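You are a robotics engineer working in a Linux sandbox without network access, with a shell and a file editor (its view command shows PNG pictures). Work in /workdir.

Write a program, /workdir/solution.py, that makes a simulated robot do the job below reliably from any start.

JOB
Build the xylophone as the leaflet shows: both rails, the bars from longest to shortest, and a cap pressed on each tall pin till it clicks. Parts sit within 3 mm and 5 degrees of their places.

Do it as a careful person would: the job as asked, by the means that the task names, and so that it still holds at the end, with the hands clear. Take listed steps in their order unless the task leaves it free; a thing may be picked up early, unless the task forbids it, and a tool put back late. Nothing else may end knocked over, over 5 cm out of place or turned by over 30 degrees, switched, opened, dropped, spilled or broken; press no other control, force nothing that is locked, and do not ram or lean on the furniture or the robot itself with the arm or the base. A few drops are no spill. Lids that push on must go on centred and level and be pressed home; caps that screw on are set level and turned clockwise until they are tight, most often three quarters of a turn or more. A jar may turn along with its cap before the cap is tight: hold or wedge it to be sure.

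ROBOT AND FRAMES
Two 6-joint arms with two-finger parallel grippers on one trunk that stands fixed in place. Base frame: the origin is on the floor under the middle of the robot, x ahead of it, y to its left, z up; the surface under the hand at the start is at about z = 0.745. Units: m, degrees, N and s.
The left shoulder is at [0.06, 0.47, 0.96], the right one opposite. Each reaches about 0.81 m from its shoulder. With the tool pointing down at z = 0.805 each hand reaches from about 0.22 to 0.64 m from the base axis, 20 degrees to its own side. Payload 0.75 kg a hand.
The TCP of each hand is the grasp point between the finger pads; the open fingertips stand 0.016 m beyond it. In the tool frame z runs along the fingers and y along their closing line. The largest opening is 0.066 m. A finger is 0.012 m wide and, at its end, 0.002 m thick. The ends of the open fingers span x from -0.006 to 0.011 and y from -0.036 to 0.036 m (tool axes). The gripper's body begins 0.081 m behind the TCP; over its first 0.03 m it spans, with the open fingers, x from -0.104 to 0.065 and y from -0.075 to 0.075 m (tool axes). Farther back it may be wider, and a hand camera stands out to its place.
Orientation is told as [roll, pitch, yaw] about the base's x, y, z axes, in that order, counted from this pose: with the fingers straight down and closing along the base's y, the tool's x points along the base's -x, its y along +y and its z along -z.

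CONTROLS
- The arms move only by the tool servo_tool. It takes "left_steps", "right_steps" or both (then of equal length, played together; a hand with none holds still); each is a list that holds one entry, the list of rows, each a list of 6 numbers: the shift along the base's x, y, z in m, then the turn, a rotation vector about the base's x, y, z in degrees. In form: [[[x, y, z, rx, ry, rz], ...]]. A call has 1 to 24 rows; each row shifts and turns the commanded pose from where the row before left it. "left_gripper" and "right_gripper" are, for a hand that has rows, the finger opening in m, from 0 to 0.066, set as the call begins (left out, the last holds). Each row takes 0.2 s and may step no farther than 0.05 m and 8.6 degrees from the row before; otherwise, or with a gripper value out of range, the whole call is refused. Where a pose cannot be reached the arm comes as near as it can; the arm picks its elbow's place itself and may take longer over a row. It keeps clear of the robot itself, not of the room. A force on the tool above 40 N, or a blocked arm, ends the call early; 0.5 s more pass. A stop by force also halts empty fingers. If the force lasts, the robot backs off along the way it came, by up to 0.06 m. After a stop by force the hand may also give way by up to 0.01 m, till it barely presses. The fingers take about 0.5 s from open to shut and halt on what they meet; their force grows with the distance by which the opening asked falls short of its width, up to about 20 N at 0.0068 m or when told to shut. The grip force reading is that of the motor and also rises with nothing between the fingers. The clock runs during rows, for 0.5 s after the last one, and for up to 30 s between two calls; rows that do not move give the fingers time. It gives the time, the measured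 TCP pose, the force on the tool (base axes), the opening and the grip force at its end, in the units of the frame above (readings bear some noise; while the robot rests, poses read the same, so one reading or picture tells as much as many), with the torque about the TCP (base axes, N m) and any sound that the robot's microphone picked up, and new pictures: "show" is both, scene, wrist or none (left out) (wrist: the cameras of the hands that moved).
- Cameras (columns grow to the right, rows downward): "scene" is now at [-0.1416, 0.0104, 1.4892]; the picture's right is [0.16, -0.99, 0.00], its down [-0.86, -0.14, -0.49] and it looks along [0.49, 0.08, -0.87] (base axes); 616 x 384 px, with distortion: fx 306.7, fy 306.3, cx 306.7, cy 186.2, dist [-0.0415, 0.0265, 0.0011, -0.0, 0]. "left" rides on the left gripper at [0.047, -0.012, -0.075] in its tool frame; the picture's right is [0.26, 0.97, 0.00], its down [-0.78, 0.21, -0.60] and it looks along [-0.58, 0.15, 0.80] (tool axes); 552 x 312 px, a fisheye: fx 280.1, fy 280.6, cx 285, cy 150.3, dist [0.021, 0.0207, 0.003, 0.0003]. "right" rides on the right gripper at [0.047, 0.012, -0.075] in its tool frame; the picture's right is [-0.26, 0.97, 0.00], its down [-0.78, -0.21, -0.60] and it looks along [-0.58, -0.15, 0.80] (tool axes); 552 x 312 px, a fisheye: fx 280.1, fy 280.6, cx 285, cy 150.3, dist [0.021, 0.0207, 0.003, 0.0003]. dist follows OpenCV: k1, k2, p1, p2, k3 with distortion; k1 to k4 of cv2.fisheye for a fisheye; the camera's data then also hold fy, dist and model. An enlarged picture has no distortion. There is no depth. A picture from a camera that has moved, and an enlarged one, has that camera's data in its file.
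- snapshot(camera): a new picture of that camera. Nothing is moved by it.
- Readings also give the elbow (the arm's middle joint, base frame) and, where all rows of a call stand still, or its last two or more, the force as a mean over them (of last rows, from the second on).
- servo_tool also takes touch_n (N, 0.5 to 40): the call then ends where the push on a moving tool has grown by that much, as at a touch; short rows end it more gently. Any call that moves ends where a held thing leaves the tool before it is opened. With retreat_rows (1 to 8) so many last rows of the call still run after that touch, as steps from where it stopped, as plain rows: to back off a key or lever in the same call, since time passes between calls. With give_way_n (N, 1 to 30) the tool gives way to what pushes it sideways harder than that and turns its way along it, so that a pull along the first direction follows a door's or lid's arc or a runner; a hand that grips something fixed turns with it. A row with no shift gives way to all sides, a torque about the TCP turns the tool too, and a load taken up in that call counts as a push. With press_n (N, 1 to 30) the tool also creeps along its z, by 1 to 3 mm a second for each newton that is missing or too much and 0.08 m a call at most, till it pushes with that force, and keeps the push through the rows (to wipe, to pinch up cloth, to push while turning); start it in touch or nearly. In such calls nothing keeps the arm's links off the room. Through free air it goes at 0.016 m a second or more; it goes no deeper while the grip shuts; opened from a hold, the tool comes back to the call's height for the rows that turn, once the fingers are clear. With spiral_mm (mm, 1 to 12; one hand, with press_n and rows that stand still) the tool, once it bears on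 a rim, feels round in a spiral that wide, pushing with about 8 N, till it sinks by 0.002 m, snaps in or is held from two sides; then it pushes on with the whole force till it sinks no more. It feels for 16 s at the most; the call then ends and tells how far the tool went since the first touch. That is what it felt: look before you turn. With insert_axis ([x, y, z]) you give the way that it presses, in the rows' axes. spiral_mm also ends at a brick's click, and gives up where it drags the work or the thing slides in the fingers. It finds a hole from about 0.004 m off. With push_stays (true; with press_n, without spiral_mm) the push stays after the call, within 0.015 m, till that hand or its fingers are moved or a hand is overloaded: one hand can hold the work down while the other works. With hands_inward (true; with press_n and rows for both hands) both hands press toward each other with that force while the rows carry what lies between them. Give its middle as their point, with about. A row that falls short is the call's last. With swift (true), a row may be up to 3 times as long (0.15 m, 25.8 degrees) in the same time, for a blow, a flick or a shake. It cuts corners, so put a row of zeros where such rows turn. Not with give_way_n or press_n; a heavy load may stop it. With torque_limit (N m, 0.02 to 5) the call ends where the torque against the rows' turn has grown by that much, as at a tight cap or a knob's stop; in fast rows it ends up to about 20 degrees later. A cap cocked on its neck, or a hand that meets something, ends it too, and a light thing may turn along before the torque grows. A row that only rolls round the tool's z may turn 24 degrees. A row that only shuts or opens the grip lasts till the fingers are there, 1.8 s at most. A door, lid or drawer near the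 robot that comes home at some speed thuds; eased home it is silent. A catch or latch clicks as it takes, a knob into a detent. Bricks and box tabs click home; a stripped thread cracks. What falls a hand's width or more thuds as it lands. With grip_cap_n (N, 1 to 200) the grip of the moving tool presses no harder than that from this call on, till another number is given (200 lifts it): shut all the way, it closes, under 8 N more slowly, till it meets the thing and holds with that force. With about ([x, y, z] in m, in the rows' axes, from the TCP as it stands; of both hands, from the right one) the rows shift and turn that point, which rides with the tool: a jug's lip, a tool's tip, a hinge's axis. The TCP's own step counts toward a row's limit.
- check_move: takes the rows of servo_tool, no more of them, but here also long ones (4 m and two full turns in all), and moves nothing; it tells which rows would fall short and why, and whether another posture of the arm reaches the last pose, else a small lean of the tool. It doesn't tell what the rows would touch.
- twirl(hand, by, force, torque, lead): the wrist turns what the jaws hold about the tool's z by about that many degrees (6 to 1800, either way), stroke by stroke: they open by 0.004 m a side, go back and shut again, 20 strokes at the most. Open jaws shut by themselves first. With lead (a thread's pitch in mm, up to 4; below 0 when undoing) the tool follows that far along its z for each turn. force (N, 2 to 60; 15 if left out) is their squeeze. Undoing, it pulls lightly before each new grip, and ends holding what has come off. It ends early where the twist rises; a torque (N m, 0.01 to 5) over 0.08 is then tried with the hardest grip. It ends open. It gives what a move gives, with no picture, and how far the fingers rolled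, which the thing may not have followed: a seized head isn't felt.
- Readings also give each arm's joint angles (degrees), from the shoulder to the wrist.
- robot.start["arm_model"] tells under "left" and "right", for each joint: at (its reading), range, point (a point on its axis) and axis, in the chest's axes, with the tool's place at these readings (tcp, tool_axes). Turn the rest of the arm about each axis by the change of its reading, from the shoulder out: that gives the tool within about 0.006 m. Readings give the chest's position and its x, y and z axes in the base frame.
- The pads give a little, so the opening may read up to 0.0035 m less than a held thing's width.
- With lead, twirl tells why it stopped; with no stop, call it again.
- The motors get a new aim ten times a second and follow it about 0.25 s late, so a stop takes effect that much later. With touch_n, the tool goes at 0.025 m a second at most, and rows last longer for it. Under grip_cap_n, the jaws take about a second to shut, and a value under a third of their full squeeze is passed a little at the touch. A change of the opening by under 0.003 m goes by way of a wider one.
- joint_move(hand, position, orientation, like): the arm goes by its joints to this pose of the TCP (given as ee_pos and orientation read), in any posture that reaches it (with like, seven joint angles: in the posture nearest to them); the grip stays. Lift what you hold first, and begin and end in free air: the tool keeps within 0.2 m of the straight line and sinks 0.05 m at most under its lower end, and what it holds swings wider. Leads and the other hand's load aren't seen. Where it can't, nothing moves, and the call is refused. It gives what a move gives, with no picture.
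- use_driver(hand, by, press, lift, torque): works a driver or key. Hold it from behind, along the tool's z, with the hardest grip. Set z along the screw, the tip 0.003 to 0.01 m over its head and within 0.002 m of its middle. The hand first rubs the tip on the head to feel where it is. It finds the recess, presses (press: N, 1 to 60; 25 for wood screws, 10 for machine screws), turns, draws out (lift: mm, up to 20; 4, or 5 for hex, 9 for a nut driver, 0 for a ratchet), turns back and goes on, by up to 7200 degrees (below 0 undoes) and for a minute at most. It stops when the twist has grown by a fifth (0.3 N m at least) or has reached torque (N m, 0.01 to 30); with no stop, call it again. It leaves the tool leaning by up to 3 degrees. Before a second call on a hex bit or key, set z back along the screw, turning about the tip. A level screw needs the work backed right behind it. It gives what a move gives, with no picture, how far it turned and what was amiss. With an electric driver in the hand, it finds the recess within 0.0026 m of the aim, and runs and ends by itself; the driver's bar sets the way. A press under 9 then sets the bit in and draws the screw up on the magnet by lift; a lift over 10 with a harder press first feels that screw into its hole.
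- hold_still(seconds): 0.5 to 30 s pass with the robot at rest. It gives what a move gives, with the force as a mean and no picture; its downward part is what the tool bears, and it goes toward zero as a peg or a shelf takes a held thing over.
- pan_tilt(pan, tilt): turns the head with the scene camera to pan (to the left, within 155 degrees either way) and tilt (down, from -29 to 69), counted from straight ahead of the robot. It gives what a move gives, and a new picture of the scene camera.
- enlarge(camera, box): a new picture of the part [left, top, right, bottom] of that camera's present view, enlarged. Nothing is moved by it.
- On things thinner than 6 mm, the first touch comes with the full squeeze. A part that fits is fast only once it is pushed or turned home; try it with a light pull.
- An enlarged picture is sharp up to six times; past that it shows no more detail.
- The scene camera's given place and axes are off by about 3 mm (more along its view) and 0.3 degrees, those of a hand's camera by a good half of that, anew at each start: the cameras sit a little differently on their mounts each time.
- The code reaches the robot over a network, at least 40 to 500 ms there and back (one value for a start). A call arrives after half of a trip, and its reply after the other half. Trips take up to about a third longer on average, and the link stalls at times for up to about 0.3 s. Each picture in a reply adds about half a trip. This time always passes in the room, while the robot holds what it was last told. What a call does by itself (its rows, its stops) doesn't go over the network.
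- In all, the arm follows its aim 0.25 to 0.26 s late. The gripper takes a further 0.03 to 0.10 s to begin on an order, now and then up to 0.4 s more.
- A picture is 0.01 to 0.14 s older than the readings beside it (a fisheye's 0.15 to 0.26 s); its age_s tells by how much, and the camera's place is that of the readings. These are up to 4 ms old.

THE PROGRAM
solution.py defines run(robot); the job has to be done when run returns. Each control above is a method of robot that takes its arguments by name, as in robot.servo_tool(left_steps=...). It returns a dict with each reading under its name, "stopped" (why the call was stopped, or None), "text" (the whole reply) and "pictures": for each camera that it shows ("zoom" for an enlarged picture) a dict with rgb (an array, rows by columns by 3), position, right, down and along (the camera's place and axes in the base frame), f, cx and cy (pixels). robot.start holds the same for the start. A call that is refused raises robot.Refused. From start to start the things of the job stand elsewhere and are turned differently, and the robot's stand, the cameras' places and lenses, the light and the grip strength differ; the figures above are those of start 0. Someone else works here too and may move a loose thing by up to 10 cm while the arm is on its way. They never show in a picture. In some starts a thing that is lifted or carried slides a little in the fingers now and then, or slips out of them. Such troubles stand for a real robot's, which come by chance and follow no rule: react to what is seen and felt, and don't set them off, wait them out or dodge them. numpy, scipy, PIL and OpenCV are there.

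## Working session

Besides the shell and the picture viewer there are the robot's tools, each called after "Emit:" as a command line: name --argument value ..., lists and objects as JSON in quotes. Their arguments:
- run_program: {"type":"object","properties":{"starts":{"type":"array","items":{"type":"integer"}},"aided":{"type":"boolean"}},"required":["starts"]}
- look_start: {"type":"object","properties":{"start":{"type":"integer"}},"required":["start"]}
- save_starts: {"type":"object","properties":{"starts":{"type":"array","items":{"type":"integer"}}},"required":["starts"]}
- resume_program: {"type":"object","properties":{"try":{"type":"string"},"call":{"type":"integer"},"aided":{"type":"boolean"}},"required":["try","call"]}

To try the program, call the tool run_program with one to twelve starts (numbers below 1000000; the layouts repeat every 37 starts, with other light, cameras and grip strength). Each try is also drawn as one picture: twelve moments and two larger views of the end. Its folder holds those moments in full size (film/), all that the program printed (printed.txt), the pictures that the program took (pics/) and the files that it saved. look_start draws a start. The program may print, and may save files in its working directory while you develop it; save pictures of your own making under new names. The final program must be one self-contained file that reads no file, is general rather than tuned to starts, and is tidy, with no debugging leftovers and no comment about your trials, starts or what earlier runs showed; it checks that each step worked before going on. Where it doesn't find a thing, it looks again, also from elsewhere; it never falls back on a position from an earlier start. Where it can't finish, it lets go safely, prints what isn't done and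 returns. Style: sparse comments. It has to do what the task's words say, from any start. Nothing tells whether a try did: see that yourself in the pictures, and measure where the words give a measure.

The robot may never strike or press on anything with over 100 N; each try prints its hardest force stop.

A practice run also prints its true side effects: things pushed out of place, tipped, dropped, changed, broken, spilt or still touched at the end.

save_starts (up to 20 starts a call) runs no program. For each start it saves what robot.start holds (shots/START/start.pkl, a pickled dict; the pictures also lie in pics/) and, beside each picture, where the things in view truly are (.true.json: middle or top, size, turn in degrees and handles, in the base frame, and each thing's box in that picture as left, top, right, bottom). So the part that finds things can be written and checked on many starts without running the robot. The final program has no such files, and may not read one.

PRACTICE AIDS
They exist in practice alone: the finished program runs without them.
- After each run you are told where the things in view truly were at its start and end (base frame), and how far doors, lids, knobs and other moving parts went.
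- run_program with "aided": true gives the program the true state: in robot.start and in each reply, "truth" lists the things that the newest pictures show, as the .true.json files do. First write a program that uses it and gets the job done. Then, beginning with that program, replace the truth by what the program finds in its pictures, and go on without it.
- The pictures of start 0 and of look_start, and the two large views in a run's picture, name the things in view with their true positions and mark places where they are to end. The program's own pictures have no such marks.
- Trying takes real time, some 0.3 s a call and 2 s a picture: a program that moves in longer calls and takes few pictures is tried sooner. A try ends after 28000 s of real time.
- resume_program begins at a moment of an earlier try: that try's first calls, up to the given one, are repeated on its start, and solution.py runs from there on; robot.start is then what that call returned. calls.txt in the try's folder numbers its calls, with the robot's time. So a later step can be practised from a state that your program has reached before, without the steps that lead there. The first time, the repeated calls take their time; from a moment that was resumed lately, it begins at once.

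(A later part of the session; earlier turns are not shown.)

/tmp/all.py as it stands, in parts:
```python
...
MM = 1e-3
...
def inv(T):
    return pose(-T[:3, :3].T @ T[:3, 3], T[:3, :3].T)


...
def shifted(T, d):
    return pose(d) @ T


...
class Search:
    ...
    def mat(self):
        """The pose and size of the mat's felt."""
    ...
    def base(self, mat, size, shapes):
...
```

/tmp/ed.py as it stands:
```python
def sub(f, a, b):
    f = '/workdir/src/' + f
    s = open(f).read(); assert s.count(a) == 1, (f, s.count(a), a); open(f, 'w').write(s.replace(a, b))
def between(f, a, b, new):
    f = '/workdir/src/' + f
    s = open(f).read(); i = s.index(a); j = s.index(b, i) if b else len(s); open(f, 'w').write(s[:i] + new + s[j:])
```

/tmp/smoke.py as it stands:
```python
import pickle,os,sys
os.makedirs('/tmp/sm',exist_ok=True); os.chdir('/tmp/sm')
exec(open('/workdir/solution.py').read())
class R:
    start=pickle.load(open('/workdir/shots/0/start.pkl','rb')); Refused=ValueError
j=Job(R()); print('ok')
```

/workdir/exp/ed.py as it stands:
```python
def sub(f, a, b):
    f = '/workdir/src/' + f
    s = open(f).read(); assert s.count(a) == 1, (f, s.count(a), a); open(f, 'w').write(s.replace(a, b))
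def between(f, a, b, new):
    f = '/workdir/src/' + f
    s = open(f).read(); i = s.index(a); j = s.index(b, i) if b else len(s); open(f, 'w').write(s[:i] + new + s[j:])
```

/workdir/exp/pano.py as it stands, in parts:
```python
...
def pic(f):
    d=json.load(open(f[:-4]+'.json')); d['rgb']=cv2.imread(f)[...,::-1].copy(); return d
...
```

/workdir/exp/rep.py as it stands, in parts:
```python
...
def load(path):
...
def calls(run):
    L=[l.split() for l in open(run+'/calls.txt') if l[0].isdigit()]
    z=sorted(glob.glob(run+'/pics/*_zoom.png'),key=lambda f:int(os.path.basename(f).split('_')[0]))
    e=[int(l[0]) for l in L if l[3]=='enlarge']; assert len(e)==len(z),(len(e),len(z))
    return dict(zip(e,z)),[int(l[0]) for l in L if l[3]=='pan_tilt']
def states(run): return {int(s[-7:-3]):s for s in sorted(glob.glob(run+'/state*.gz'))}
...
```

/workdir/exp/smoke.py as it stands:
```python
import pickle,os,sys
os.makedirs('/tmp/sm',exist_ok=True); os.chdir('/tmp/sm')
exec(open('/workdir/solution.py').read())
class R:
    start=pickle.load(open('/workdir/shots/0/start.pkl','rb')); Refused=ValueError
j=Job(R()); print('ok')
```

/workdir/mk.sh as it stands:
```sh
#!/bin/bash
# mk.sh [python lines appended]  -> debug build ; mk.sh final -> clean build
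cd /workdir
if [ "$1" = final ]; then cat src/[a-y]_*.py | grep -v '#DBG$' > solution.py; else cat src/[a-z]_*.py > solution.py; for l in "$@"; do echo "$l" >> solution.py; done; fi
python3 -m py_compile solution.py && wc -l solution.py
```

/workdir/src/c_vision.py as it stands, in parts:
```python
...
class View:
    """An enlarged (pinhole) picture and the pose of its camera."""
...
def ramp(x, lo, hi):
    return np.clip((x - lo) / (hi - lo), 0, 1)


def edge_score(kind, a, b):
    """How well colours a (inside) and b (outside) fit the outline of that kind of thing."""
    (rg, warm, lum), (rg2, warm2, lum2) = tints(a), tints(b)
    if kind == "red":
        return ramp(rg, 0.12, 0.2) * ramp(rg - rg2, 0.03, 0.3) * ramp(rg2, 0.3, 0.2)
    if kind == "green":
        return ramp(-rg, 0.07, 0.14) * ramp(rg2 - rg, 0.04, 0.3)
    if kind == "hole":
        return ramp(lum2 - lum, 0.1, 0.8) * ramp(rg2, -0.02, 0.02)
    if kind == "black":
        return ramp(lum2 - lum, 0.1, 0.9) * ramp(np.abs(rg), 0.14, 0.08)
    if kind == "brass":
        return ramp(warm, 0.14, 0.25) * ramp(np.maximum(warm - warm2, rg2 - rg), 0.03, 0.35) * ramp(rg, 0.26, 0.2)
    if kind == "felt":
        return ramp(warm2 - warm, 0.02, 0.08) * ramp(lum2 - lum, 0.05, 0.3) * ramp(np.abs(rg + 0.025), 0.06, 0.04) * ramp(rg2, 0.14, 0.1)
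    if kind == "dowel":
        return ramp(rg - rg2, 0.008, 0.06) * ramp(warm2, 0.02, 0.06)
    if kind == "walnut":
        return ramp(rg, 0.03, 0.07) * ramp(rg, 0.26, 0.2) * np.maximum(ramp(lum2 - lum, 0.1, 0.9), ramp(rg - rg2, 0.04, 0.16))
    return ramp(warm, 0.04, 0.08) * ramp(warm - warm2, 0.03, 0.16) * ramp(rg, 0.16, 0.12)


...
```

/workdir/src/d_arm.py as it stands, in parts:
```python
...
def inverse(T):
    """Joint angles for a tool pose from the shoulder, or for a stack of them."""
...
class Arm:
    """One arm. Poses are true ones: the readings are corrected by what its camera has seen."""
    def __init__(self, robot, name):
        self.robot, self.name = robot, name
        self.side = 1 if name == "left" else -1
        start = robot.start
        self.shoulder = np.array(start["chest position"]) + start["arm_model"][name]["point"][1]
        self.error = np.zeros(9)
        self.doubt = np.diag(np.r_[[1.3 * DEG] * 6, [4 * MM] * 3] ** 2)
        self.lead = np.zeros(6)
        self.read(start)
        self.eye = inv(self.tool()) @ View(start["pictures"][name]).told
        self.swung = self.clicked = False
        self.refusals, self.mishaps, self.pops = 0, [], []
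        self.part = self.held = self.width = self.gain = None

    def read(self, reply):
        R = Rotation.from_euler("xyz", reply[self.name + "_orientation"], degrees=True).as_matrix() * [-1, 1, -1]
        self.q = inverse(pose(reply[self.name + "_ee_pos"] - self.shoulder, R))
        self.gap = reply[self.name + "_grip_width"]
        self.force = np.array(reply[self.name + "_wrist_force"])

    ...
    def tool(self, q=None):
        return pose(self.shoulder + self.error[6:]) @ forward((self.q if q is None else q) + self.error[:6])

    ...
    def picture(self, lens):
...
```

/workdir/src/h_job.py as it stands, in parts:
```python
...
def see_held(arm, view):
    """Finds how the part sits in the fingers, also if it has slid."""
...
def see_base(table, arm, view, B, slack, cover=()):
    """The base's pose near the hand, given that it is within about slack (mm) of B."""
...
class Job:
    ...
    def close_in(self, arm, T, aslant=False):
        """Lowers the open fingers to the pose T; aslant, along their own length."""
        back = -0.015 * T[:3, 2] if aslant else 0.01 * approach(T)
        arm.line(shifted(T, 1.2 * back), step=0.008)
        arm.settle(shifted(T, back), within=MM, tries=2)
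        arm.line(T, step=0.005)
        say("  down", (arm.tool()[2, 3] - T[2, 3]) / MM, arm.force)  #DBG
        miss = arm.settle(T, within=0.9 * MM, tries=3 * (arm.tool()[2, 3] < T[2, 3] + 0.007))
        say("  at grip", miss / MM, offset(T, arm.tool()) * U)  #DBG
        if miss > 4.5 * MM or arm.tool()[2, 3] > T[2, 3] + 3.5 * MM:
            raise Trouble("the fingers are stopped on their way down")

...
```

```bash
cd /workdir && cat > /tmp/e.py <<'E'
exec(open('/workdir/exp/ed.py').read())
sub('c_vision.py','''    return ramp(warm, 0.04, 0.08) * ramp(warm - warm2, 0.03, 0.16)''','''    # Overexposed wood looks paler than it is.
    warm = warm * (1 + 0.6 * ramp(a[..., 1], 225, 245))
    return ramp(warm, 0.04, 0.08) * ramp(warm - warm2, 0.03, 0.16)''')
sub('d_arm.py','''        self.refusals, self.mishaps, self.pops = 0, [], []''','''        self.refusals, self.snags, self.mishaps, self.pops = 0, 0, [], []''')
sub('h_job.py','''        if miss > 4.5 * MM or arm.tool()[2, 3] > T[2, 3] + 3.5 * MM:
''','''        high = arm.tool()[2, 3] - T[2, 3]
        arm.snags = (arm.snags + 1) * (high > 3.5 * MM)
        # Fingers that stop a little high time after time are taken to be down on the mat.
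        if miss > 4.5 * MM or high > (3.5 if arm.snags < 3 else 6) * MM:
''')
E
python3 /tmp/e.py; cat > /tmp/t.py <<'E'
exec(open('/workdir/exp/rep.py').read())
run='/workdir/runs/041_start299'; P,_=calls(run); S=states(run)
ref=cv2.imread(run+'/d014.jpg').astype(float)
c=min([c for c in P if c<120 and cv2.imread(P[c]).shape==ref.shape],key=lambda c:np.abs(cv2.imread(P[c])-ref).mean())
job=load(S[max(k for k in S if k<c)]); m=job.pending; arm=m.arm
a0=Arm(type('R',(),dict(start=pickle.load(open('/workdir/shots/3/start.pkl','rb'))))(),arm.name)
arm.q=inverse(shifted(View(pic(P[c])).told@inv(a0.eye),-arm.shoulder)); arm.swung=False
arm.robot=type('R',(),dict(enlarge=lambda s,**k:{'pictures':{'zoom':pic(P[c])}}))()
say=lambda *a: print(*map(fmt,a)); draw=lambda *a:0
v=arm.picture('wide'); see_held(arm,v); see_base(job.table,arm,v,job.table.base.T,5)
E
python3 /tmp/t.py; cat exp/sv2.py | head -30
```

```text
held 0.66 177 0.60 bra:0.79 gre:0.82 hol:0.46 map:0.31 [0.0 0.1 -0.1 0.5 -0.0 0.2] gap 17.10
  base others 0.91 0.93
base 0.92 59 0.20 dow:0.50 woo:0.94 [0.4 -0.7 1.3 0.0 0.0 0.1]
exec(open('/workdir/exp/pano.py').read())
names=['longest','second','third','fourth','fifth','sixth','seventh','shortest']
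RUN={}
for r in sorted(glob.glob('/workdir/runs/0[23]*'))[1:]:
    if panos(r): RUN.setdefault(int(r.split('start')[1]),r)
def view_of(s,k=0): return stitch([pic(f) for f in panos(RUN[s])[k][1]])
def test(s):
    v=view_of(s); t0=time.time(); tb=Table(); v.balance(); tb.first_look(v); t1=time.time(); v.T=shifted(v.told,tb.head_error); tb.look(v); t2=time.time()
    T=truth(s); o=[]; E=[]
    for p,n in zip([tb.base]+tb.rails+tb.bars,['base','maple','walnut']+names):
        if p.T is None: o.append(n+' MISSING'); continue
        t=[t for t in T if n in t['name']][0]; V=apply(p.T,p.points); c=(V.min(0)+V.max(0))/2
        e=(c-t['centre'])*1000; E.append((n,e,p.tilt()/DEG,t['tilt']))
    m=np.median([e for _,e,_,_ in E],0)*[1,1,0]
    for n,e,a,b in E:
        if np.abs(e-m).max()>2.5 or abs(a-b)>4: o.append('%s %s t%.0f/%d'%(n,fmt(e-m),a,b))
    print(s,'caps',len(tb.caps),'t %.1f %.1f'%(t1-t0,t2-t1),' | '.join(o),flush=True)
    return v,tb
if __name__=='__main__':
    for s in list(map(int,sys.argv[1:])) or sorted(RUN): test(s)
```

```bash
cd /workdir && ./mk.sh final && python3 /tmp/lint.py solution.py && python3 /tmp/smoke.py && ./mk.sh && df -h /workdir | tail -1
```

```text
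2175 solution.py
undefined []
longest line 139 over 140: 0
ok
2312 solution.py
/dev/vda        252G  5.8G   76G   8% /
```

Emit:
run_program --starts '[133,303,370,372,374,375,376,378,383,384,385,395]'

```text
start 133: the program ran to its end; ended at 907 s after 642 calls; force stops 0; side effects: none; picture: runs/042_start133/film.png
truly, at the start (base frame, m): xylophone base middle [0.585, 0.08, 0.772], turned -90.0 degrees; walnut pin rail middle [0.38, 0.025, 0.776], turned -92.0 degrees; maple pin rail middle [0.468, 0.08, 0.771], turned -90.0 degrees; longest padauk bar middle [0.679, 0.463, 0.762], turned 67.0 degrees; second padauk bar middle [0.531, 0.376, 0.762], turned -90.0 degrees; third padauk bar middle [0.588, 0.373, 0.762], turned -90.0 degrees; fourth padauk bar middle [0.474, 0.369, 0.762], turned -90.0 degrees; fifth padauk bar middle [0.615, -0.269, 0.762], turned -106.0 degrees; sixth padauk bar middle [0.4, -0.239, 0.762], turned 179.0 degrees; seventh padauk bar middle [0.687, -0.131, 0.762], turned 90.0 degrees; shortest padauk bar middle [0.531, -0.194, 0.762], turned -90.0 degrees; pin cap middle [0.415, 0.09, 0.763], turned -109.0 degrees; pin cap middle [0.488, 0.472, 0.763], turned -99.0 degrees; pin cap middle [0.553, 0.498, 0.752], turned -67.0 degrees; pin cap middle [0.458, 0.494, 0.752], turned -134.0 degrees; pin cap middle [0.371, -0.349, 0.752], turned 79.0 degrees
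truly, at the end (base frame, m): xylophone base middle [0.561, 0.082, 0.772], turned -85.0 degrees; walnut pin rail middle [0.52, 0.078, 0.794], turned -82.0 degrees; maple pin rail middle [0.602, 0.086, 0.789], turned -87.0 degrees; longest padauk bar middle [0.547, 0.229, 0.8], turned 5.0 degrees; second padauk bar middle [0.551, 0.186, 0.8], turned -175.0 degrees; third padauk bar middle [0.555, 0.144, 0.8], turned -175.0 degrees; fourth padauk bar middle [0.559, 0.103, 0.8], turned -175.0 degrees; fifth padauk bar middle [0.563, 0.062, 0.8], turned 5.0 degrees; sixth padauk bar middle [0.566, 0.02, 0.8], turned 5.0 degrees; seventh padauk bar middle [0.571, -0.022, 0.8], turned 6.0 degrees; shortest padauk bar middle [0.575, -0.064, 0.8], turned -175.0 degrees; pin cap middle [0.498, 0.224, 0.813], turned -83.0 degrees; pin cap middle [0.517, 0.099, 0.813], turned 167.0 degrees; pin cap middle [0.504, 0.182, 0.813], turned -101.0 degrees; pin cap middle [0.511, 0.141, 0.813], turned 33.0 degrees; pin cap middle [0.541, -0.067, 0.813], turned 11.0 degrees
Looking again: bar 5 is not where it was
The xylophone is built.

start 303: the program ran to its end; ended at 1635 s after 908 calls; force stops 0; side effects: none; picture: runs/042_start303/film.png
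truly, at the start (base frame, m): xylophone base middle [0.531, 0.005, 0.772], turned -89.0 degrees; walnut pin rail middle [0.361, 0.001, 0.776], turned -89.0 degrees; maple pin rail middle [0.414, 0.002, 0.771], turned -89.0 degrees; longest padauk bar middle [0.56, 0.252, 0.762], turned 4.0 degrees; second padauk bar middle [0.489, 0.381, 0.762], turned -75.0 degrees; third padauk bar middle [0.355, 0.404, 0.762], turned -100.0 degrees; fourth padauk bar middle [0.413, 0.291, 0.762], turned -89.0 degrees; fifth padauk bar middle [0.535, -0.336, 0.762], turned -91.0 degrees; sixth padauk bar middle [0.426, -0.28, 0.762], turned -89.0 degrees; seventh padauk bar middle [0.597, -0.272, 0.762], turned -89.0 degrees; shortest padauk bar middle [0.294, -0.314, 0.757], turned -89.0 degrees; pin cap middle [0.625, 0.074, 0.763], turned -36.0 degrees; pin cap middle [0.314, -0.036, 0.763], turned 32.0 degrees; pin cap middle [0.29, 0.449, 0.752], turned -42.0 degrees; pin cap middle [0.278, 0.34, 0.752], turned -21.0 degrees; pin cap middle [0.475, -0.439, 0.752], turned 60.0 degrees
truly, at the end (base frame, m): xylophone base middle [0.53, 0.004, 0.772], turned -89.0 degrees; walnut pin rail middle [0.488, 0.004, 0.794], turned -86.0 degrees; maple pin rail middle [0.572, 0.006, 0.789], turned -92.0 degrees; longest padauk bar middle [0.527, 0.152, 0.8], turned 1.0 degrees; second padauk bar middle [0.528, 0.109, 0.8], turned 1.0 degrees; third padauk bar middle [0.529, 0.067, 0.8], turned 1.0 degrees; fourth padauk bar middle [0.53, 0.026, 0.8], turned -179.0 degrees; fifth padauk bar middle [0.531, -0.016, 0.8], turned -179.0 degrees; sixth padauk bar middle [0.532, -0.058, 0.8], turned -179.0 degrees; seventh padauk bar middle [0.533, -0.1, 0.8], turned -179.0 degrees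; shortest padauk bar middle [0.534, -0.142, 0.8], turned -179.0 degrees; pin cap middle [0.484, 0.067, 0.813], turned 4.0 degrees; pin cap middle [0.499, -0.143, 0.813], turned -138.0 degrees; pin cap middle [0.478, 0.151, 0.813], turned 53.0 degrees; pin cap middle [0.481, 0.109, 0.813], turned 70.0 degrees; pin cap middle [0.493, -0.059, 0.813], turned 85.0 degrees
Looking again: the part slipped out of the fingers
Looking again: the fingers missed bar 8
Looking again: the part slipped out of the fingers
Looking again: a cap is not where it was
Looking again: the next part is not found or not in reach
Looking again: the next part is not found or not in reach
Looking again: a cap is not where it was
Looking again: the next part is not found or not in reach
Looking again: a cap is not where it was
Looking again: the next part is not found or not in reach
Looking again: the next part is not found or not in reach
Looking again: a cap is not where it was
Not fitted: 1 of the caps

start 370: the program ran to its end; ended at 828 s after 574 calls; force stops 0; side effects: none; picture: runs/042_start370/film.png
truly, at the start (base frame, m): xylophone base middle [0.535, -0.02, 0.772], turned -90.0 degrees; walnut pin rail middle [0.365, -0.02, 0.776], turned -90.0 degrees; maple pin rail middle [0.418, -0.02, 0.771], turned -90.0 degrees; longest padauk bar middle [0.62, 0.287, 0.762], turned 65.0 degrees; second padauk bar middle [0.481, 0.276, 0.762], turned -90.0 degrees; third padauk bar middle [0.538, 0.273, 0.762], turned -90.0 degrees; fourth padauk bar middle [0.424, 0.269, 0.762], turned -90.0 degrees; fifth padauk bar middle [0.573, -0.36, 0.762], turned 79.0 degrees; sixth padauk bar middle [0.393, -0.408, 0.762], turned -12.0 degrees; seventh padauk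 bar middle [0.667, -0.332, 0.758], turned 122.0 degrees; shortest padauk bar middle [0.481, -0.294, 0.762], turned -90.0 degrees; pin cap middle [0.36, 0.184, 0.763], turned -157.0 degrees; pin cap middle [0.306, 0.03, 0.763], turned 110.0 degrees; pin cap middle [0.319, 0.14, 0.763], turned 66.0 degrees; pin cap middle [0.421, 0.389, 0.752], turned -180.0 degrees; pin cap middle [0.326, -0.05, 0.763], turned -55.0 degrees
truly, at the end (base frame, m): xylophone base middle [0.534, -0.02, 0.772], turned -90.0 degrees; walnut pin rail middle [0.492, -0.02, 0.794], turned -88.0 degrees; maple pin rail middle [0.575, -0.021, 0.789], turned -93.0 degrees; longest padauk bar middle [0.534, 0.126, 0.8], turned -1.0 degrees; second padauk bar middle [0.534, 0.085, 0.8], turned 0.0 degrees; third padauk bar middle [0.534, 0.043, 0.8], turned 0.0 degrees; fourth padauk bar middle [0.534, 0.001, 0.8], turned 0.0 degrees; fifth padauk bar middle [0.533, -0.041, 0.8], turned -1.0 degrees; sixth padauk bar middle [0.533, -0.083, 0.8], turned 179.0 degrees; seventh padauk bar middle [0.533, -0.125, 0.8], turned 179.0 degrees; shortest padauk bar middle [0.533, -0.167, 0.8], turned 179.0 degrees; pin cap middle [0.488, 0.085, 0.813], turned 163.0 degrees; pin cap middle [0.491, 0.001, 0.813], turned -120.0 degrees; pin cap middle [0.489, 0.043, 0.813], turned 7.0 degrees; pin cap middle [0.486, 0.127, 0.813], turned 122.0 degrees; pin cap middle [0.493, -0.041, 0.813], turned 5.0 degrees
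The xylophone is built.

start 372: the program ran to its end; ended at 933 s after 597 calls; force stops 0; side effects: none; picture: runs/042_start372/film.png
truly, at the start (base frame, m): xylophone base middle [0.542, -0.016, 0.772], turned -91.0 degrees; walnut pin rail middle [0.372, -0.014, 0.776], turned -91.0 degrees; maple pin rail middle [0.424, -0.045, 0.771], turned 84.0 degrees; longest padauk bar middle [0.605, 0.283, 0.762], turned -91.0 degrees; second padauk bar middle [0.491, 0.281, 0.762], turned -91.0 degrees; third padauk bar middle [0.548, 0.276, 0.762], turned -91.0 degrees; fourth padauk bar middle [0.422, 0.388, 0.762], turned 97.0 degrees; fifth padauk bar middle [0.579, -0.399, 0.762], turned -178.0 degrees; sixth padauk bar middle [0.426, -0.311, 0.762], turned -85.0 degrees; seventh padauk bar middle [0.676, -0.306, 0.758], turned -151.0 degrees; shortest padauk bar middle [0.382, -0.433, 0.758], turned -161.0 degrees; pin cap middle [0.311, 0.14, 0.763], turned 76.0 degrees; pin cap middle [0.359, 0.213, 0.763], turned 140.0 degrees; pin cap middle [0.286, 0.284, 0.752], turned -163.0 degrees; pin cap middle [0.341, 0.343, 0.763], turned -95.0 degrees; pin cap middle [0.296, -0.352, 0.752], turned 90.0 degrees
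truly, at the end (base frame, m): xylophone base middle [0.538, -0.018, 0.772], turned -92.0 degrees; walnut pin rail middle [0.496, -0.016, 0.794], turned -89.0 degrees; maple pin rail middle [0.579, -0.02, 0.789], turned 86.0 degrees; longest padauk bar middle [0.541, 0.129, 0.8], turned -1.0 degrees; second padauk bar middle [0.54, 0.087, 0.8], turned -2.0 degrees; third padauk bar middle [0.539, 0.046, 0.8], turned -2.0 degrees; fourth padauk bar middle [0.538, 0.003, 0.8], turned -2.0 degrees; fifth padauk bar middle [0.537, -0.039, 0.8], turned 178.0 degrees; sixth padauk bar middle [0.536, -0.081, 0.8], turned 178.0 degrees; seventh padauk bar middle [0.534, -0.123, 0.8], turned 178.0 degrees; shortest padauk bar middle [0.533, -0.165, 0.8], turned -2.0 degrees; pin cap middle [0.493, 0.131, 0.813], turned 14.0 degrees; pin cap middle [0.495, 0.005, 0.813], turned 99.0 degrees; pin cap middle [0.495, 0.047, 0.813], turned 104.0 degrees; pin cap middle [0.494, 0.089, 0.813], turned -146.0 degrees; pin cap middle [0.499, -0.164, 0.813], turned -31.0 degrees
The xylophone is built.

start 374: the program ran to its end; ended at 953 s after 596 calls; force stops 0; side effects: none; picture: runs/042_start374/film.png
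truly, at the start (base frame, m): xylophone base middle [0.535, -0.02, 0.772], turned -90.0 degrees; walnut pin rail middle [0.365, -0.02, 0.776], turned -90.0 degrees; maple pin rail middle [0.418, -0.02, 0.771], turned -90.0 degrees; longest padauk bar middle [0.62, 0.303, 0.762], turned 103.0 degrees; second padauk bar middle [0.481, 0.276, 0.762], turned -90.0 degrees; third padauk bar middle [0.538, 0.273, 0.762], turned -90.0 degrees; fourth padauk bar middle [0.424, 0.269, 0.762], turned -90.0 degrees; fifth padauk bar middle [0.69, -0.306, 0.757], turned -41.0 degrees; sixth padauk bar middle [0.491, -0.306, 0.762], turned -27.0 degrees; seventh padauk bar middle [0.595, -0.298, 0.762], turned -90.0 degrees; shortest padauk bar middle [0.348, -0.369, 0.762], turned -130.0 degrees; pin cap middle [0.311, -0.046, 0.763], turned -18.0 degrees; pin cap middle [0.515, 0.388, 0.752], turned -69.0 degrees; pin cap middle [0.323, 0.328, 0.763], turned -92.0 degrees; pin cap middle [0.445, 0.402, 0.752], turned 80.0 degrees; pin cap middle [0.292, 0.041, 0.752], turned -92.0 degrees
truly, at the end (base frame, m): xylophone base middle [0.535, -0.02, 0.772], turned -90.0 degrees; walnut pin rail middle [0.494, -0.02, 0.794], turned -87.0 degrees; maple pin rail middle [0.576, -0.02, 0.789], turned -93.0 degrees; longest padauk bar middle [0.535, 0.127, 0.8], turned 179.0 degrees; second padauk bar middle [0.535, 0.084, 0.8], turned 0.0 degrees; third padauk bar middle [0.535, 0.044, 0.8], turned -180.0 degrees; fourth padauk bar middle [0.534, 0.0, 0.8], turned 0.0 degrees; fifth padauk bar middle [0.535, -0.041, 0.8], turned 0.0 degrees; sixth padauk bar middle [0.535, -0.083, 0.8], turned 0.0 degrees; seventh padauk bar middle [0.535, -0.126, 0.8], turned -180.0 degrees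; shortest padauk bar middle [0.535, -0.168, 0.8], turned 0.0 degrees; pin cap middle [0.495, -0.041, 0.813], turned 73.0 degrees; pin cap middle [0.489, 0.085, 0.813], turned 21.0 degrees; pin cap middle [0.491, 0.043, 0.813], turned -153.0 degrees; pin cap middle [0.487, 0.127, 0.813], turned 25.0 degrees; pin cap middle [0.493, 0.001, 0.813], turned -112.0 degrees
The xylophone is built.

start 375: the program ran to its end; ended at 899 s after 625 calls; force stops 0; side effects: none; picture: runs/042_start375/film.png
truly, at the start (base frame, m): xylophone base middle [0.535, -0.02, 0.772], turned -90.0 degrees; walnut pin rail middle [0.365, -0.02, 0.776], turned -90.0 degrees; maple pin rail middle [0.418, -0.02, 0.771], turned -90.0 degrees; longest padauk bar middle [0.632, 0.372, 0.762], turned -78.0 degrees; second padauk bar middle [0.481, 0.276, 0.762], turned -90.0 degrees; third padauk bar middle [0.474, 0.407, 0.757], turned 14.0 degrees; fourth padauk bar middle [0.327, 0.248, 0.762], turned -94.0 degrees; fifth padauk bar middle [0.538, -0.305, 0.762], turned -90.0 degrees; sixth padauk bar middle [0.427, -0.332, 0.762], turned -176.0 degrees; seventh padauk bar middle [0.654, -0.337, 0.76], turned 136.0 degrees; shortest padauk bar middle [0.36, -0.44, 0.759], turned -141.0 degrees; pin cap middle [0.326, -0.069, 0.763], turned -138.0 degrees; pin cap middle [0.289, 0.039, 0.752], turned -94.0 degrees; pin cap middle [0.437, 0.332, 0.763], turned 159.0 degrees; pin cap middle [0.408, 0.279, 0.763], turned -50.0 degrees; pin cap middle [0.569, -0.405, 0.763], turned 69.0 degrees
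truly, at the end (base frame, m): xylophone base middle [0.534, -0.021, 0.772], turned -90.0 degrees; walnut pin rail middle [0.492, -0.021, 0.794], turned -87.0 degrees; maple pin rail middle [0.576, -0.021, 0.789], turned -93.0 degrees; longest padauk bar middle [0.534, 0.126, 0.8], turned 0.0 degrees; second padauk bar middle [0.534, 0.083, 0.8], turned 0.0 degrees; third padauk bar middle [0.534, 0.042, 0.8], turned -179.0 degrees; fourth padauk bar middle [0.534, 0.001, 0.8], turned 180.0 degrees; fifth padauk bar middle [0.534, -0.041, 0.8], turned 180.0 degrees; sixth padauk bar middle [0.533, -0.084, 0.8], turned -1.0 degrees; seventh padauk bar middle [0.534, -0.126, 0.8], turned 179.0 degrees; shortest padauk bar middle [0.534, -0.168, 0.8], turned 0.0 degrees; pin cap middle [0.493, -0.042, 0.813], turned 132.0 degrees; pin cap middle [0.491, 0.0, 0.813], turned 64.0 degrees; pin cap middle [0.486, 0.126, 0.813], turned 129.0 degrees; pin cap middle [0.488, 0.084, 0.813], turned -90.0 degrees; pin cap middle [0.497, -0.126, 0.813], turned 29.0 degrees
Looking again: a cap is not where it was
The xylophone is built.

start 376: the program ran to its end; ended at 933 s after 663 calls; force stops 0; side effects: none; picture: runs/042_start376/film.png
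truly, at the start (base frame, m): xylophone base middle [0.534, 0.004, 0.772], turned -92.0 degrees; walnut pin rail middle [0.364, 0.01, 0.776], turned -92.0 degrees; maple pin rail middle [0.417, 0.008, 0.771], turned -92.0 degrees; longest padauk bar middle [0.604, 0.302, 0.762], turned -92.0 degrees; second padauk bar middle [0.49, 0.302, 0.762], turned -92.0 degrees; third padauk bar middle [0.549, 0.36, 0.762], turned -93.0 degrees; fourth padauk bar middle [0.433, 0.296, 0.762], turned -92.0 degrees; fifth padauk bar middle [0.536, -0.297, 0.762], turned 158.0 degrees; sixth padauk bar middle [0.296, -0.33, 0.762], turned -79.0 degrees; seventh padauk bar middle [0.65, -0.318, 0.756], turned -100.0 degrees; shortest padauk bar middle [0.465, -0.402, 0.758], turned -2.0 degrees; pin cap middle [0.289, 0.074, 0.752], turned 90.0 degrees; pin cap middle [0.405, 0.445, 0.752], turned -98.0 degrees; pin cap middle [0.332, 0.365, 0.763], turned 147.0 degrees; pin cap middle [0.315, 0.034, 0.763], turned -70.0 degrees; pin cap middle [0.282, -0.195, 0.752], turned -4.0 degrees
truly, at the end (base frame, m): xylophone base middle [0.534, 0.004, 0.772], turned -92.0 degrees; walnut pin rail middle [0.493, 0.006, 0.794], turned -89.0 degrees; maple pin rail middle [0.576, 0.002, 0.789], turned -95.0 degrees; longest padauk bar middle [0.539, 0.15, 0.8], turned -2.0 degrees; second padauk bar middle [0.538, 0.108, 0.8], turned 177.0 degrees; third padauk bar middle [0.536, 0.066, 0.8], turned 177.0 degrees; fourth padauk bar middle [0.535, 0.025, 0.8], turned 178.0 degrees; fifth padauk bar middle [0.534, -0.016, 0.8], turned 177.0 degrees; sixth padauk bar middle [0.532, -0.059, 0.8], turned 178.0 degrees; seventh padauk bar middle [0.531, -0.101, 0.8], turned 178.0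 degrees; shortest padauk bar middle [0.529, -0.143, 0.8], turned -2.0 degrees; pin cap middle [0.492, 0.027, 0.813], turned -123.0 degrees; pin cap middle [0.491, 0.111, 0.813], turned -128.0 degrees; pin cap middle [0.492, 0.069, 0.813], turned 99.0 degrees; pin cap middle [0.493, -0.015, 0.813], turned 147.0 degrees; pin cap middle [0.49, 0.153, 0.813], turned 2.0 degrees
Looking again: a cap is not where it was
The xylophone is built.

start 378: the program ran to its end; ended at 815 s after 618 calls; force stops 0; side effects: none; picture: runs/042_start378/film.png
truly, at the start (base frame, m): xylophone base middle [0.535, 0.03, 0.772], turned -90.0 degrees; walnut pin rail middle [0.349, 0.038, 0.776], turned 90.0 degrees; maple pin rail middle [0.418, 0.03, 0.771], turned -90.0 degrees; longest padauk bar middle [0.595, 0.33, 0.762], turned -90.0 degrees; second padauk bar middle [0.428, 0.448, 0.757], turned 8.0 degrees; third padauk bar middle [0.538, 0.323, 0.762], turned -90.0 degrees; fourth padauk bar middle [0.424, 0.319, 0.762], turned -90.0 degrees; fifth padauk bar middle [0.545, -0.353, 0.762], turned 3.0 degrees; sixth padauk bar middle [0.367, -0.213, 0.762], turned 76.0 degrees; seventh padauk bar middle [0.546, -0.224, 0.762], turned -162.0 degrees; shortest padauk bar middle [0.296, -0.247, 0.761], turned -98.0 degrees; pin cap middle [0.479, 0.246, 0.763], turned 97.0 degrees; pin cap middle [0.317, 0.018, 0.763], turned -72.0 degrees; pin cap middle [0.285, 0.23, 0.752], turned -118.0 degrees; pin cap middle [0.315, 0.29, 0.763], turned -106.0 degrees; pin cap middle [0.655, -0.237, 0.752], turned 165.0 degrees
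truly, at the end (base frame, m): xylophone base middle [0.535, 0.03, 0.772], turned -90.0 degrees; walnut pin rail middle [0.493, 0.029, 0.794], turned 93.0 degrees; maple pin rail middle [0.576, 0.029, 0.789], turned -93.0 degrees; longest padauk bar middle [0.534, 0.176, 0.8], turned 0.0 degrees; second padauk bar middle [0.534, 0.134, 0.8], turned -179.0 degrees; third padauk bar middle [0.534, 0.093, 0.8], turned -180.0 degrees; fourth padauk bar middle [0.534, 0.05, 0.8], turned -180.0 degrees; fifth padauk bar middle [0.534, 0.009, 0.8], turned 0.0 degrees; sixth padauk bar middle [0.534, -0.033, 0.8], turned -180.0 degrees; seventh padauk bar middle [0.533, -0.075, 0.8], turned -180.0 degrees; shortest padauk bar middle [0.533, -0.118, 0.8], turned 0.0 degrees; pin cap middle [0.488, 0.134, 0.813], turned 128.0 degrees; pin cap middle [0.492, 0.05, 0.813], turned -104.0 degrees; pin cap middle [0.49, 0.092, 0.813], turned 90.0 degrees; pin cap middle [0.486, 0.176, 0.813], turned -105.0 degrees; pin cap middle [0.496, -0.034, 0.813], turned 167.0 degrees
Looking again: the part slipped out of the fingers
Looking again: a cap is not where it was
The xylophone is built.

start 383: the program ran to its end; ended at 818 s after 578 calls; force stops 0; side effects: none; picture: runs/042_start383/film.png
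truly, at the start (base frame, m): xylophone base middle [0.485, 0.08, 0.772], turned -90.0 degrees; walnut pin rail middle [0.315, 0.08, 0.776], turned -90.0 degrees; maple pin rail middle [0.368, 0.08, 0.771], turned -90.0 degrees; longest padauk bar middle [0.545, 0.38, 0.762], turned -90.0 degrees; second padauk bar middle [0.431, 0.376, 0.762], turned -90.0 degrees; third padauk bar middle [0.587, 0.303, 0.762], turned 89.0 degrees; fourth padauk bar middle [0.297, 0.437, 0.762], turned -89.0 degrees; fifth padauk bar middle [0.665, -0.249, 0.751], turned -112.0 degrees; sixth padauk bar middle [0.374, -0.202, 0.762], turned -90.0 degrees; seventh padauk bar middle [0.48, -0.202, 0.762], turned 24.0 degrees; shortest padauk bar middle [0.462, -0.306, 0.762], turned -175.0 degrees; pin cap middle [0.282, 0.139, 0.763], turned -127.0 degrees; pin cap middle [0.39, 0.489, 0.752], turned 83.0 degrees; pin cap middle [0.323, 0.312, 0.763], turned -41.0 degrees; pin cap middle [0.611, 0.423, 0.752], turned -100.0 degrees; pin cap middle [0.296, -0.298, 0.763], turned -78.0 degrees
truly, at the end (base frame, m): xylophone base middle [0.485, 0.08, 0.772], turned -90.0 degrees; walnut pin rail middle [0.443, 0.08, 0.794], turned 93.0 degrees; maple pin rail middle [0.526, 0.08, 0.789], turned -93.0 degrees; longest padauk bar middle [0.485, 0.227, 0.8], turned 0.0 degrees; second padauk bar middle [0.485, 0.185, 0.8], turned -1.0 degrees; third padauk bar middle [0.485, 0.142, 0.8], turned 179.0 degrees; fourth padauk bar middle [0.485, 0.101, 0.8], turned 180.0 degrees; fifth padauk bar middle [0.484, 0.06, 0.8], turned 179.0 degrees; sixth padauk bar middle [0.484, 0.017, 0.8], turned 179.0 degrees; seventh padauk bar middle [0.484, -0.025, 0.8], turned -1.0 degrees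; shortest padauk bar middle [0.485, -0.067, 0.8], turned -1.0 degrees; pin cap middle [0.442, 0.101, 0.813], turned 143.0 degrees; pin cap middle [0.436, 0.227, 0.813], turned 172.0 degrees; pin cap middle [0.44, 0.143, 0.813], turned -101.0 degrees; pin cap middle [0.438, 0.185, 0.813], turned 0.0 degrees; pin cap middle [0.448, -0.025, 0.813], turned -167.0 degrees
Looking again: a cap is not where it was
The xylophone is built.

start 384: the program ran to its end; ended at 1126 s after 638 calls; force stops 0; side effects: none; picture: runs/042_start384/film.png
truly, at the start (base frame, m): xylophone base middle [0.535, -0.02, 0.772], turned -90.0 degrees; walnut pin rail middle [0.365, -0.02, 0.776], turned -90.0 degrees; maple pin rail middle [0.418, -0.02, 0.771], turned -90.0 degrees; longest padauk bar middle [0.622, 0.311, 0.762], turned 103.0 degrees; second padauk bar middle [0.481, 0.276, 0.762], turned -90.0 degrees; third padauk bar middle [0.538, 0.273, 0.762], turned -90.0 degrees; fourth padauk bar middle [0.43, 0.317, 0.762], turned 82.0 degrees; fifth padauk bar middle [0.385, -0.438, 0.758], turned 11.0 degrees; sixth padauk bar middle [0.305, -0.305, 0.762], turned 76.0 degrees; seventh padauk bar middle [0.627, -0.327, 0.762], turned 38.0 degrees; shortest padauk bar middle [0.468, -0.335, 0.762], turned -117.0 degrees; pin cap middle [0.301, 0.14, 0.763], turned 123.0 degrees; pin cap middle [0.637, 0.199, 0.763], turned -70.0 degrees; pin cap middle [0.309, 0.375, 0.763], turned -180.0 degrees; pin cap middle [0.327, 0.175, 0.763], turned -101.0 degrees; pin cap middle [0.628, -0.242, 0.763], turned -171.0 degrees
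truly, at the end (base frame, m): xylophone base middle [0.534, -0.02, 0.772], turned -90.0 degrees; walnut pin rail middle [0.492, -0.02, 0.794], turned -87.0 degrees; maple pin rail middle [0.575, -0.02, 0.789], turned -93.0 degrees; longest padauk bar middle [0.534, 0.127, 0.8], turned 179.0 degrees; second padauk bar middle [0.534, 0.085, 0.8], turned 0.0 degrees; third padauk bar middle [0.534, 0.043, 0.8], turned 0.0 degrees; fourth padauk bar middle [0.533, 0.002, 0.8], turned 0.0 degrees; fifth padauk bar middle [0.534, -0.04, 0.8], turned -180.0 degrees; sixth padauk bar middle [0.533, -0.082, 0.8], turned 180.0 degrees; seventh padauk bar middle [0.533, -0.124, 0.8], turned 0.0 degrees; shortest padauk bar middle [0.532, -0.166, 0.8], turned -180.0 degrees; pin cap middle [0.489, 0.043, 0.813], turned 43.0 degrees; pin cap middle [0.491, 0.001, 0.813], turned -91.0 degrees; pin cap middle [0.485, 0.127, 0.813], turned 110.0 degrees; pin cap middle [0.487, 0.085, 0.813], turned -161.0 degrees; pin cap middle [0.496, -0.125, 0.813], turned -169.0 degrees
Looking again: a cap is not where it was
The xylophone is built.

start 385: the program ran to its end; ended at 967 s after 664 calls; force stops 0; side effects: none; picture: runs/042_start385/film.png
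truly, at the start (base frame, m): xylophone base middle [0.535, -0.07, 0.772], turned -90.0 degrees; walnut pin rail middle [0.365, -0.07, 0.776], turned -90.0 degrees; maple pin rail middle [0.418, -0.07, 0.771], turned -90.0 degrees; longest padauk bar middle [0.595, 0.23, 0.762], turned -90.0 degrees; second padauk bar middle [0.489, 0.298, 0.762], turned 90.0 degrees; third padauk bar middle [0.538, 0.223, 0.762], turned -90.0 degrees; fourth padauk bar middle [0.424, 0.219, 0.762], turned -90.0 degrees; fifth padauk bar middle [0.538, -0.355, 0.762], turned -90.0 degrees; sixth padauk bar middle [0.424, -0.352, 0.762], turned -90.0 degrees; seventh padauk bar middle [0.626, -0.359, 0.762], turned 147.0 degrees; shortest padauk bar middle [0.473, -0.388, 0.762], turned -82.0 degrees; pin cap middle [0.292, 0.148, 0.752], turned 90.0 degrees; pin cap middle [0.334, -0.115, 0.763], turned 126.0 degrees; pin cap middle [0.333, 0.209, 0.763], turned -1.0 degrees; pin cap middle [0.287, 0.323, 0.752], turned 136.0 degrees; pin cap middle [0.314, -0.198, 0.763], turned 107.0 degrees
truly, at the end (base frame, m): xylophone base middle [0.534, -0.07, 0.772], turned -90.0 degrees; walnut pin rail middle [0.492, -0.07, 0.794], turned -87.0 degrees; maple pin rail middle [0.575, -0.071, 0.789], turned -93.0 degrees; longest padauk bar middle [0.534, 0.077, 0.8], turned -1.0 degrees; second padauk bar middle [0.533, 0.035, 0.8], turned 179.0 degrees; third padauk bar middle [0.533, -0.007, 0.8], turned -1.0 degrees; fourth padauk bar middle [0.533, -0.05, 0.8], turned -1.0 degrees; fifth padauk bar middle [0.533, -0.091, 0.8], turned 179.0 degrees; sixth padauk bar middle [0.533, -0.134, 0.8], turned 180.0 degrees; seventh padauk bar middle [0.533, -0.175, 0.8], turned 180.0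 degrees; shortest padauk bar middle [0.533, -0.217, 0.8], turned 180.0 degrees; pin cap middle [0.489, -0.007, 0.813], turned -133.0 degrees; pin cap middle [0.491, -0.049, 0.813], turned -163.0 degrees; pin cap middle [0.487, 0.035, 0.813], turned -61.0 degrees; pin cap middle [0.485, 0.077, 0.813], turned -94.0 degrees; pin cap middle [0.493, -0.091, 0.813], turned 17.0 degrees
Looking again: the right arm does not get there
The xylophone is built.

start 395: the program ran to its end; ended at 936 s after 612 calls; force stops 0; side effects: none; picture: runs/042_start395/film.png
truly, at the start (base frame, m): xylophone base middle [0.535, 0.13, 0.772], turned -90.0 degrees; walnut pin rail middle [0.373, 0.115, 0.776], turned 94.0 degrees; maple pin rail middle [0.418, 0.13, 0.771], turned -90.0 degrees; longest padauk bar middle [0.595, 0.43, 0.762], turned -90.0 degrees; second padauk bar middle [0.481, 0.426, 0.762], turned -90.0 degrees; third padauk bar middle [0.546, 0.463, 0.762], turned -83.0 degrees; fourth padauk bar middle [0.361, 0.455, 0.762], turned -179.0 degrees; fifth padauk bar middle [0.538, -0.155, 0.762], turned -90.0 degrees; sixth padauk bar middle [0.385, -0.134, 0.762], turned -13.0 degrees; seventh padauk bar middle [0.627, -0.155, 0.762], turned -85.0 degrees; shortest padauk bar middle [0.303, -0.011, 0.762], turned -92.0 degrees; pin cap middle [0.322, 0.228, 0.763], turned -99.0 degrees; pin cap middle [0.291, 0.226, 0.752], turned -82.0 degrees; pin cap middle [0.32, 0.17, 0.763], turned -132.0 degrees; pin cap middle [0.291, 0.394, 0.752], turned -165.0 degrees; pin cap middle [0.479, -0.187, 0.763], turned 78.0 degrees
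truly, at the end (base frame, m): xylophone base middle [0.535, 0.13, 0.772], turned -90.0 degrees; walnut pin rail middle [0.493, 0.131, 0.794], turned 93.0 degrees; maple pin rail middle [0.576, 0.131, 0.789], turned -93.0 degrees; longest padauk bar middle [0.535, 0.277, 0.8], turned 0.0 degrees; second padauk bar middle [0.535, 0.235, 0.8], turned 0.0 degrees; third padauk bar middle [0.535, 0.193, 0.8], turned 0.0 degrees; fourth padauk bar middle [0.534, 0.152, 0.8], turned 0.0 degrees; fifth padauk bar middle [0.534, 0.11, 0.8], turned 180.0 degrees; sixth padauk bar middle [0.534, 0.068, 0.8], turned -180.0 degrees; seventh padauk bar middle [0.534, 0.026, 0.8], turned -180.0 degrees; shortest padauk bar middle [0.535, -0.016, 0.8], turned 180.0 degrees; pin cap middle [0.49, 0.194, 0.813], turned -159.0 degrees; pin cap middle [0.492, 0.152, 0.813], turned 102.0 degrees; pin cap middle [0.494, 0.11, 0.813], turned 169.0 degrees; pin cap middle [0.488, 0.236, 0.813], turned 12.0 degrees; pin cap middle [0.496, 0.068, 0.813], turned 117.0 degrees
The xylophone is built.
```

```bash
cd /workdir; grep -E "MOVE (a cap|bar 8)|TROUBLE|survey|look around|sight a cap|!! .*(left|thud)|lump" runs/042_start303/log.txt | cut -c1-150 | awk '!(/look around/ && p==$0){print} {p=$0}'
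```

```text
survey 18 loose; 8 caps []
  pic 1 survey
MOVE a cap left from 0.624,0.072,0.756 t0 to 0.32,0.03,60 u-2 z10 l30 c6 gap19 call13 t14
sight a cap 1.00 32 0.16 bla:1.00 [1.1 1.1 -0.2 0.0 0.0 0.0]
  pic 5 sight a cap
   !! (left hand): the held thing left the tool; the commanded pose  None []
TROUBLE the part slipped out of the fingers
survey 17 loose; 8 caps []
  pic 20 survey
MOVE bar 8 right from 0.296,-0.313,0.751 t25 to 0.38,0.00,90 u0 z9 l34 c7 gap38 call355 t612 skew0,-8
MOVE bar 8 right from 0.297,-0.313,0.752 t34 to 0.38,0.00,90 u0 z12 l39 c12 gap50 call357 t620 skew-24,-8
TROUBLE the fingers missed bar 8
survey 9 loose; 8 caps []
  pic 94 survey
MOVE bar 8 right from 0.297,-0.313,0.753 t34 to 0.38,0.00,90 u42 z12 l39 c13 gap50 call378 t646 skew24,8
MOVE bar 8 right from 0.376,0.001,0.756 t0 to seat u-17 z9 l30 c1 gap38 call392 t676
MOVE a cap right from 0.472,-0.439,0.745 t0 to seat u-2 z10 l30 c0 gap26 call423 t716
sight a cap 1.00 44 0.21 bla:1.00 [-0.6 -0.2 -0.2 0.0 0.0 0.0]
  pic 106 sight a cap
TROUBLE the part slipped out of the fingers
  lump 0.80 [494.7 -120.6 813.0]
survey 8 loose; 8 caps []
  pic 110 survey
MOVE a cap left from 0.296,0.451,0.745 t0 to seat u-2 z10 l30 c0 gap26 call451 t756
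sight a cap 0.82 45 0.72 bla:0.82 [4.0 -3.4 6.5 -53.9 -72.1 0.0]
  pic 112 sight a cap
MOVE a cap left from 0.300,0.454,0.752 t90 to 0.36,0.00,-90 u-2 z8 l66 c9 gap26 call454 t766
sight a cap 0.97 63 0.47 bla:0.97 [0.0 -0.1 0.2 -0.4 -0.0 0.0]
  pic 114 sight a cap
MOVE a cap left from 0.356,0.001,0.756 t0 to seat u-2 z10 l30 c0 gap26 call472 t797
sight a cap 1.00 36 0.27 bla:1.00 [1.9 3.1 0.0 -0.0 -0.0 -0.0]
  pic 116 sight a cap
MOVE a cap left from 0.279,0.339,0.745 t0 to seat u0 z10 l0 c3 gap26 call502 t841
sight a cap 0.98 53 0.33 bla:0.98 [1.5 0.6 -0.2 -0.0 -0.0 0.0]
  pic 121 sight a cap
   !! left hand): it sank and bears again, or is held from two sides snap []
MOVE a cap left from 0.313,0.030,0.756 t0 to seat u-2 z10 l30 c0 gap26 call530 t882
sight a cap 0.98 45 0.22 bla:0.98 [0.3 0.5 -0.2 0.0 0.0 0.0]
  pic 125 sight a cap
MOVE a cap right from 0.314,-0.036,0.756 t0 to seat u-2 z10 l30 c0 gap26 call558 t920
sight a cap 0.98 44 0.28 bla:0.98 [0.1 0.4 -0.2 -0.0 0.0 -0.0]
  pic 130 sight a cap
MOVE a cap right from 0.386,-0.383,0.756 t0 to seat u-1 z10 l18 c1 gap26 call588 t968
sight a cap 0.98 43 0.23 bla:0.98 [-0.5 -0.2 -0.2 0.0 -0.0 -0.0]
  pic 134 sight a cap
MOVE a cap right from 0.482,-0.361,0.756 t0 to seat u-2 z10 l30 c0 gap26 call614 t1007
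sight a cap 0.98 43 0.31 bla:0.98 [-0.3 0.3 -0.2 0.0 -0.0 0.0]
  pic 139 sight a cap
MOVE a cap right from 0.495,-0.121,0.806 t0 to seat u-2 z10 l30 c0 gap26 call638 t1041
sight a cap 0.22 11 0.74 bla:0.22 [-9.0 2.4 6.5 85.6 27.9 0.0]
  pic 143 sight a cap
TROUBLE a cap is not where it was
survey 1 loose; 7 caps []
  pic 144 survey
MOVE a cap right from 0.307,-0.085,0.756 t0 to seat u-2 z10 l30 c0 gap26 call653 t1062
sight a cap 0.98 45 0.19 bla:0.98 [0.1 0.6 -0.2 0.0 0.0 -0.0]
  pic 145 sight a cap
TROUBLE the next part is not found or not in reach
survey 0 loose; 7 caps []
  pic 149 survey
look around 0 loose; 7 caps
TROUBLE the next part is not found or not in reach
  lump 0.69 [496.6 -120.9 813.0]
survey 1 loose; 8 caps []
  pic 158 survey
MOVE a cap right from 0.497,-0.121,0.806 t0 to seat u-2 z10 l30 c3 gap26 call737 t1232
sight a cap 0.35 18 0.47 bla:0.35 [-4.1 -9.5 6.5 -89.3 11.1 0.0]
  pic 159 sight a cap
TROUBLE a cap is not where it was
survey 0 loose; 7 caps []
  pic 160 survey
look around 0 loose; 7 caps
TROUBLE the next part is not found or not in reach
  lump 0.68 [494.2 -120.2 813.0]
survey 1 loose; 8 caps []
  pic 169 survey
MOVE a cap right from 0.494,-0.120,0.806 t0 to seat u-1 z10 l24 c4 gap26 call800 t1375
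sight a cap 0.39 15 0.49 bla:0.39 [-9.2 -12.8 6.5 -76.8 46.9 0.0]
  pic 170 sight a cap
TROUBLE a cap is not where it was
survey 0 loose; 7 caps []
  pic 171 survey
look around 0 loose; 7 caps
TROUBLE the next part is not found or not in reach
survey 0 loose; 7 caps []
  pic 180 survey
look around 0 loose; 7 caps
  lump 0.89 [520.2 -123.3 781.0]
look around 1 loose; 8 caps
TROUBLE the next part is not found or not in reach
  lump 0.76 [496.2 -119.8 813.0]
survey 1 loose; 8 caps []
  pic 187 survey
MOVE a cap right from 0.496,-0.120,0.806 t0 to seat u-1 z10 l18 c3 gap26 call902 t1615
sight a cap 0.29 15 0.43 bla:0.29 [7.2 13.6 6.5 88.7 -15.0 -0.0]
  pic 188 sight a cap
TROUBLE a cap is not where it was
```

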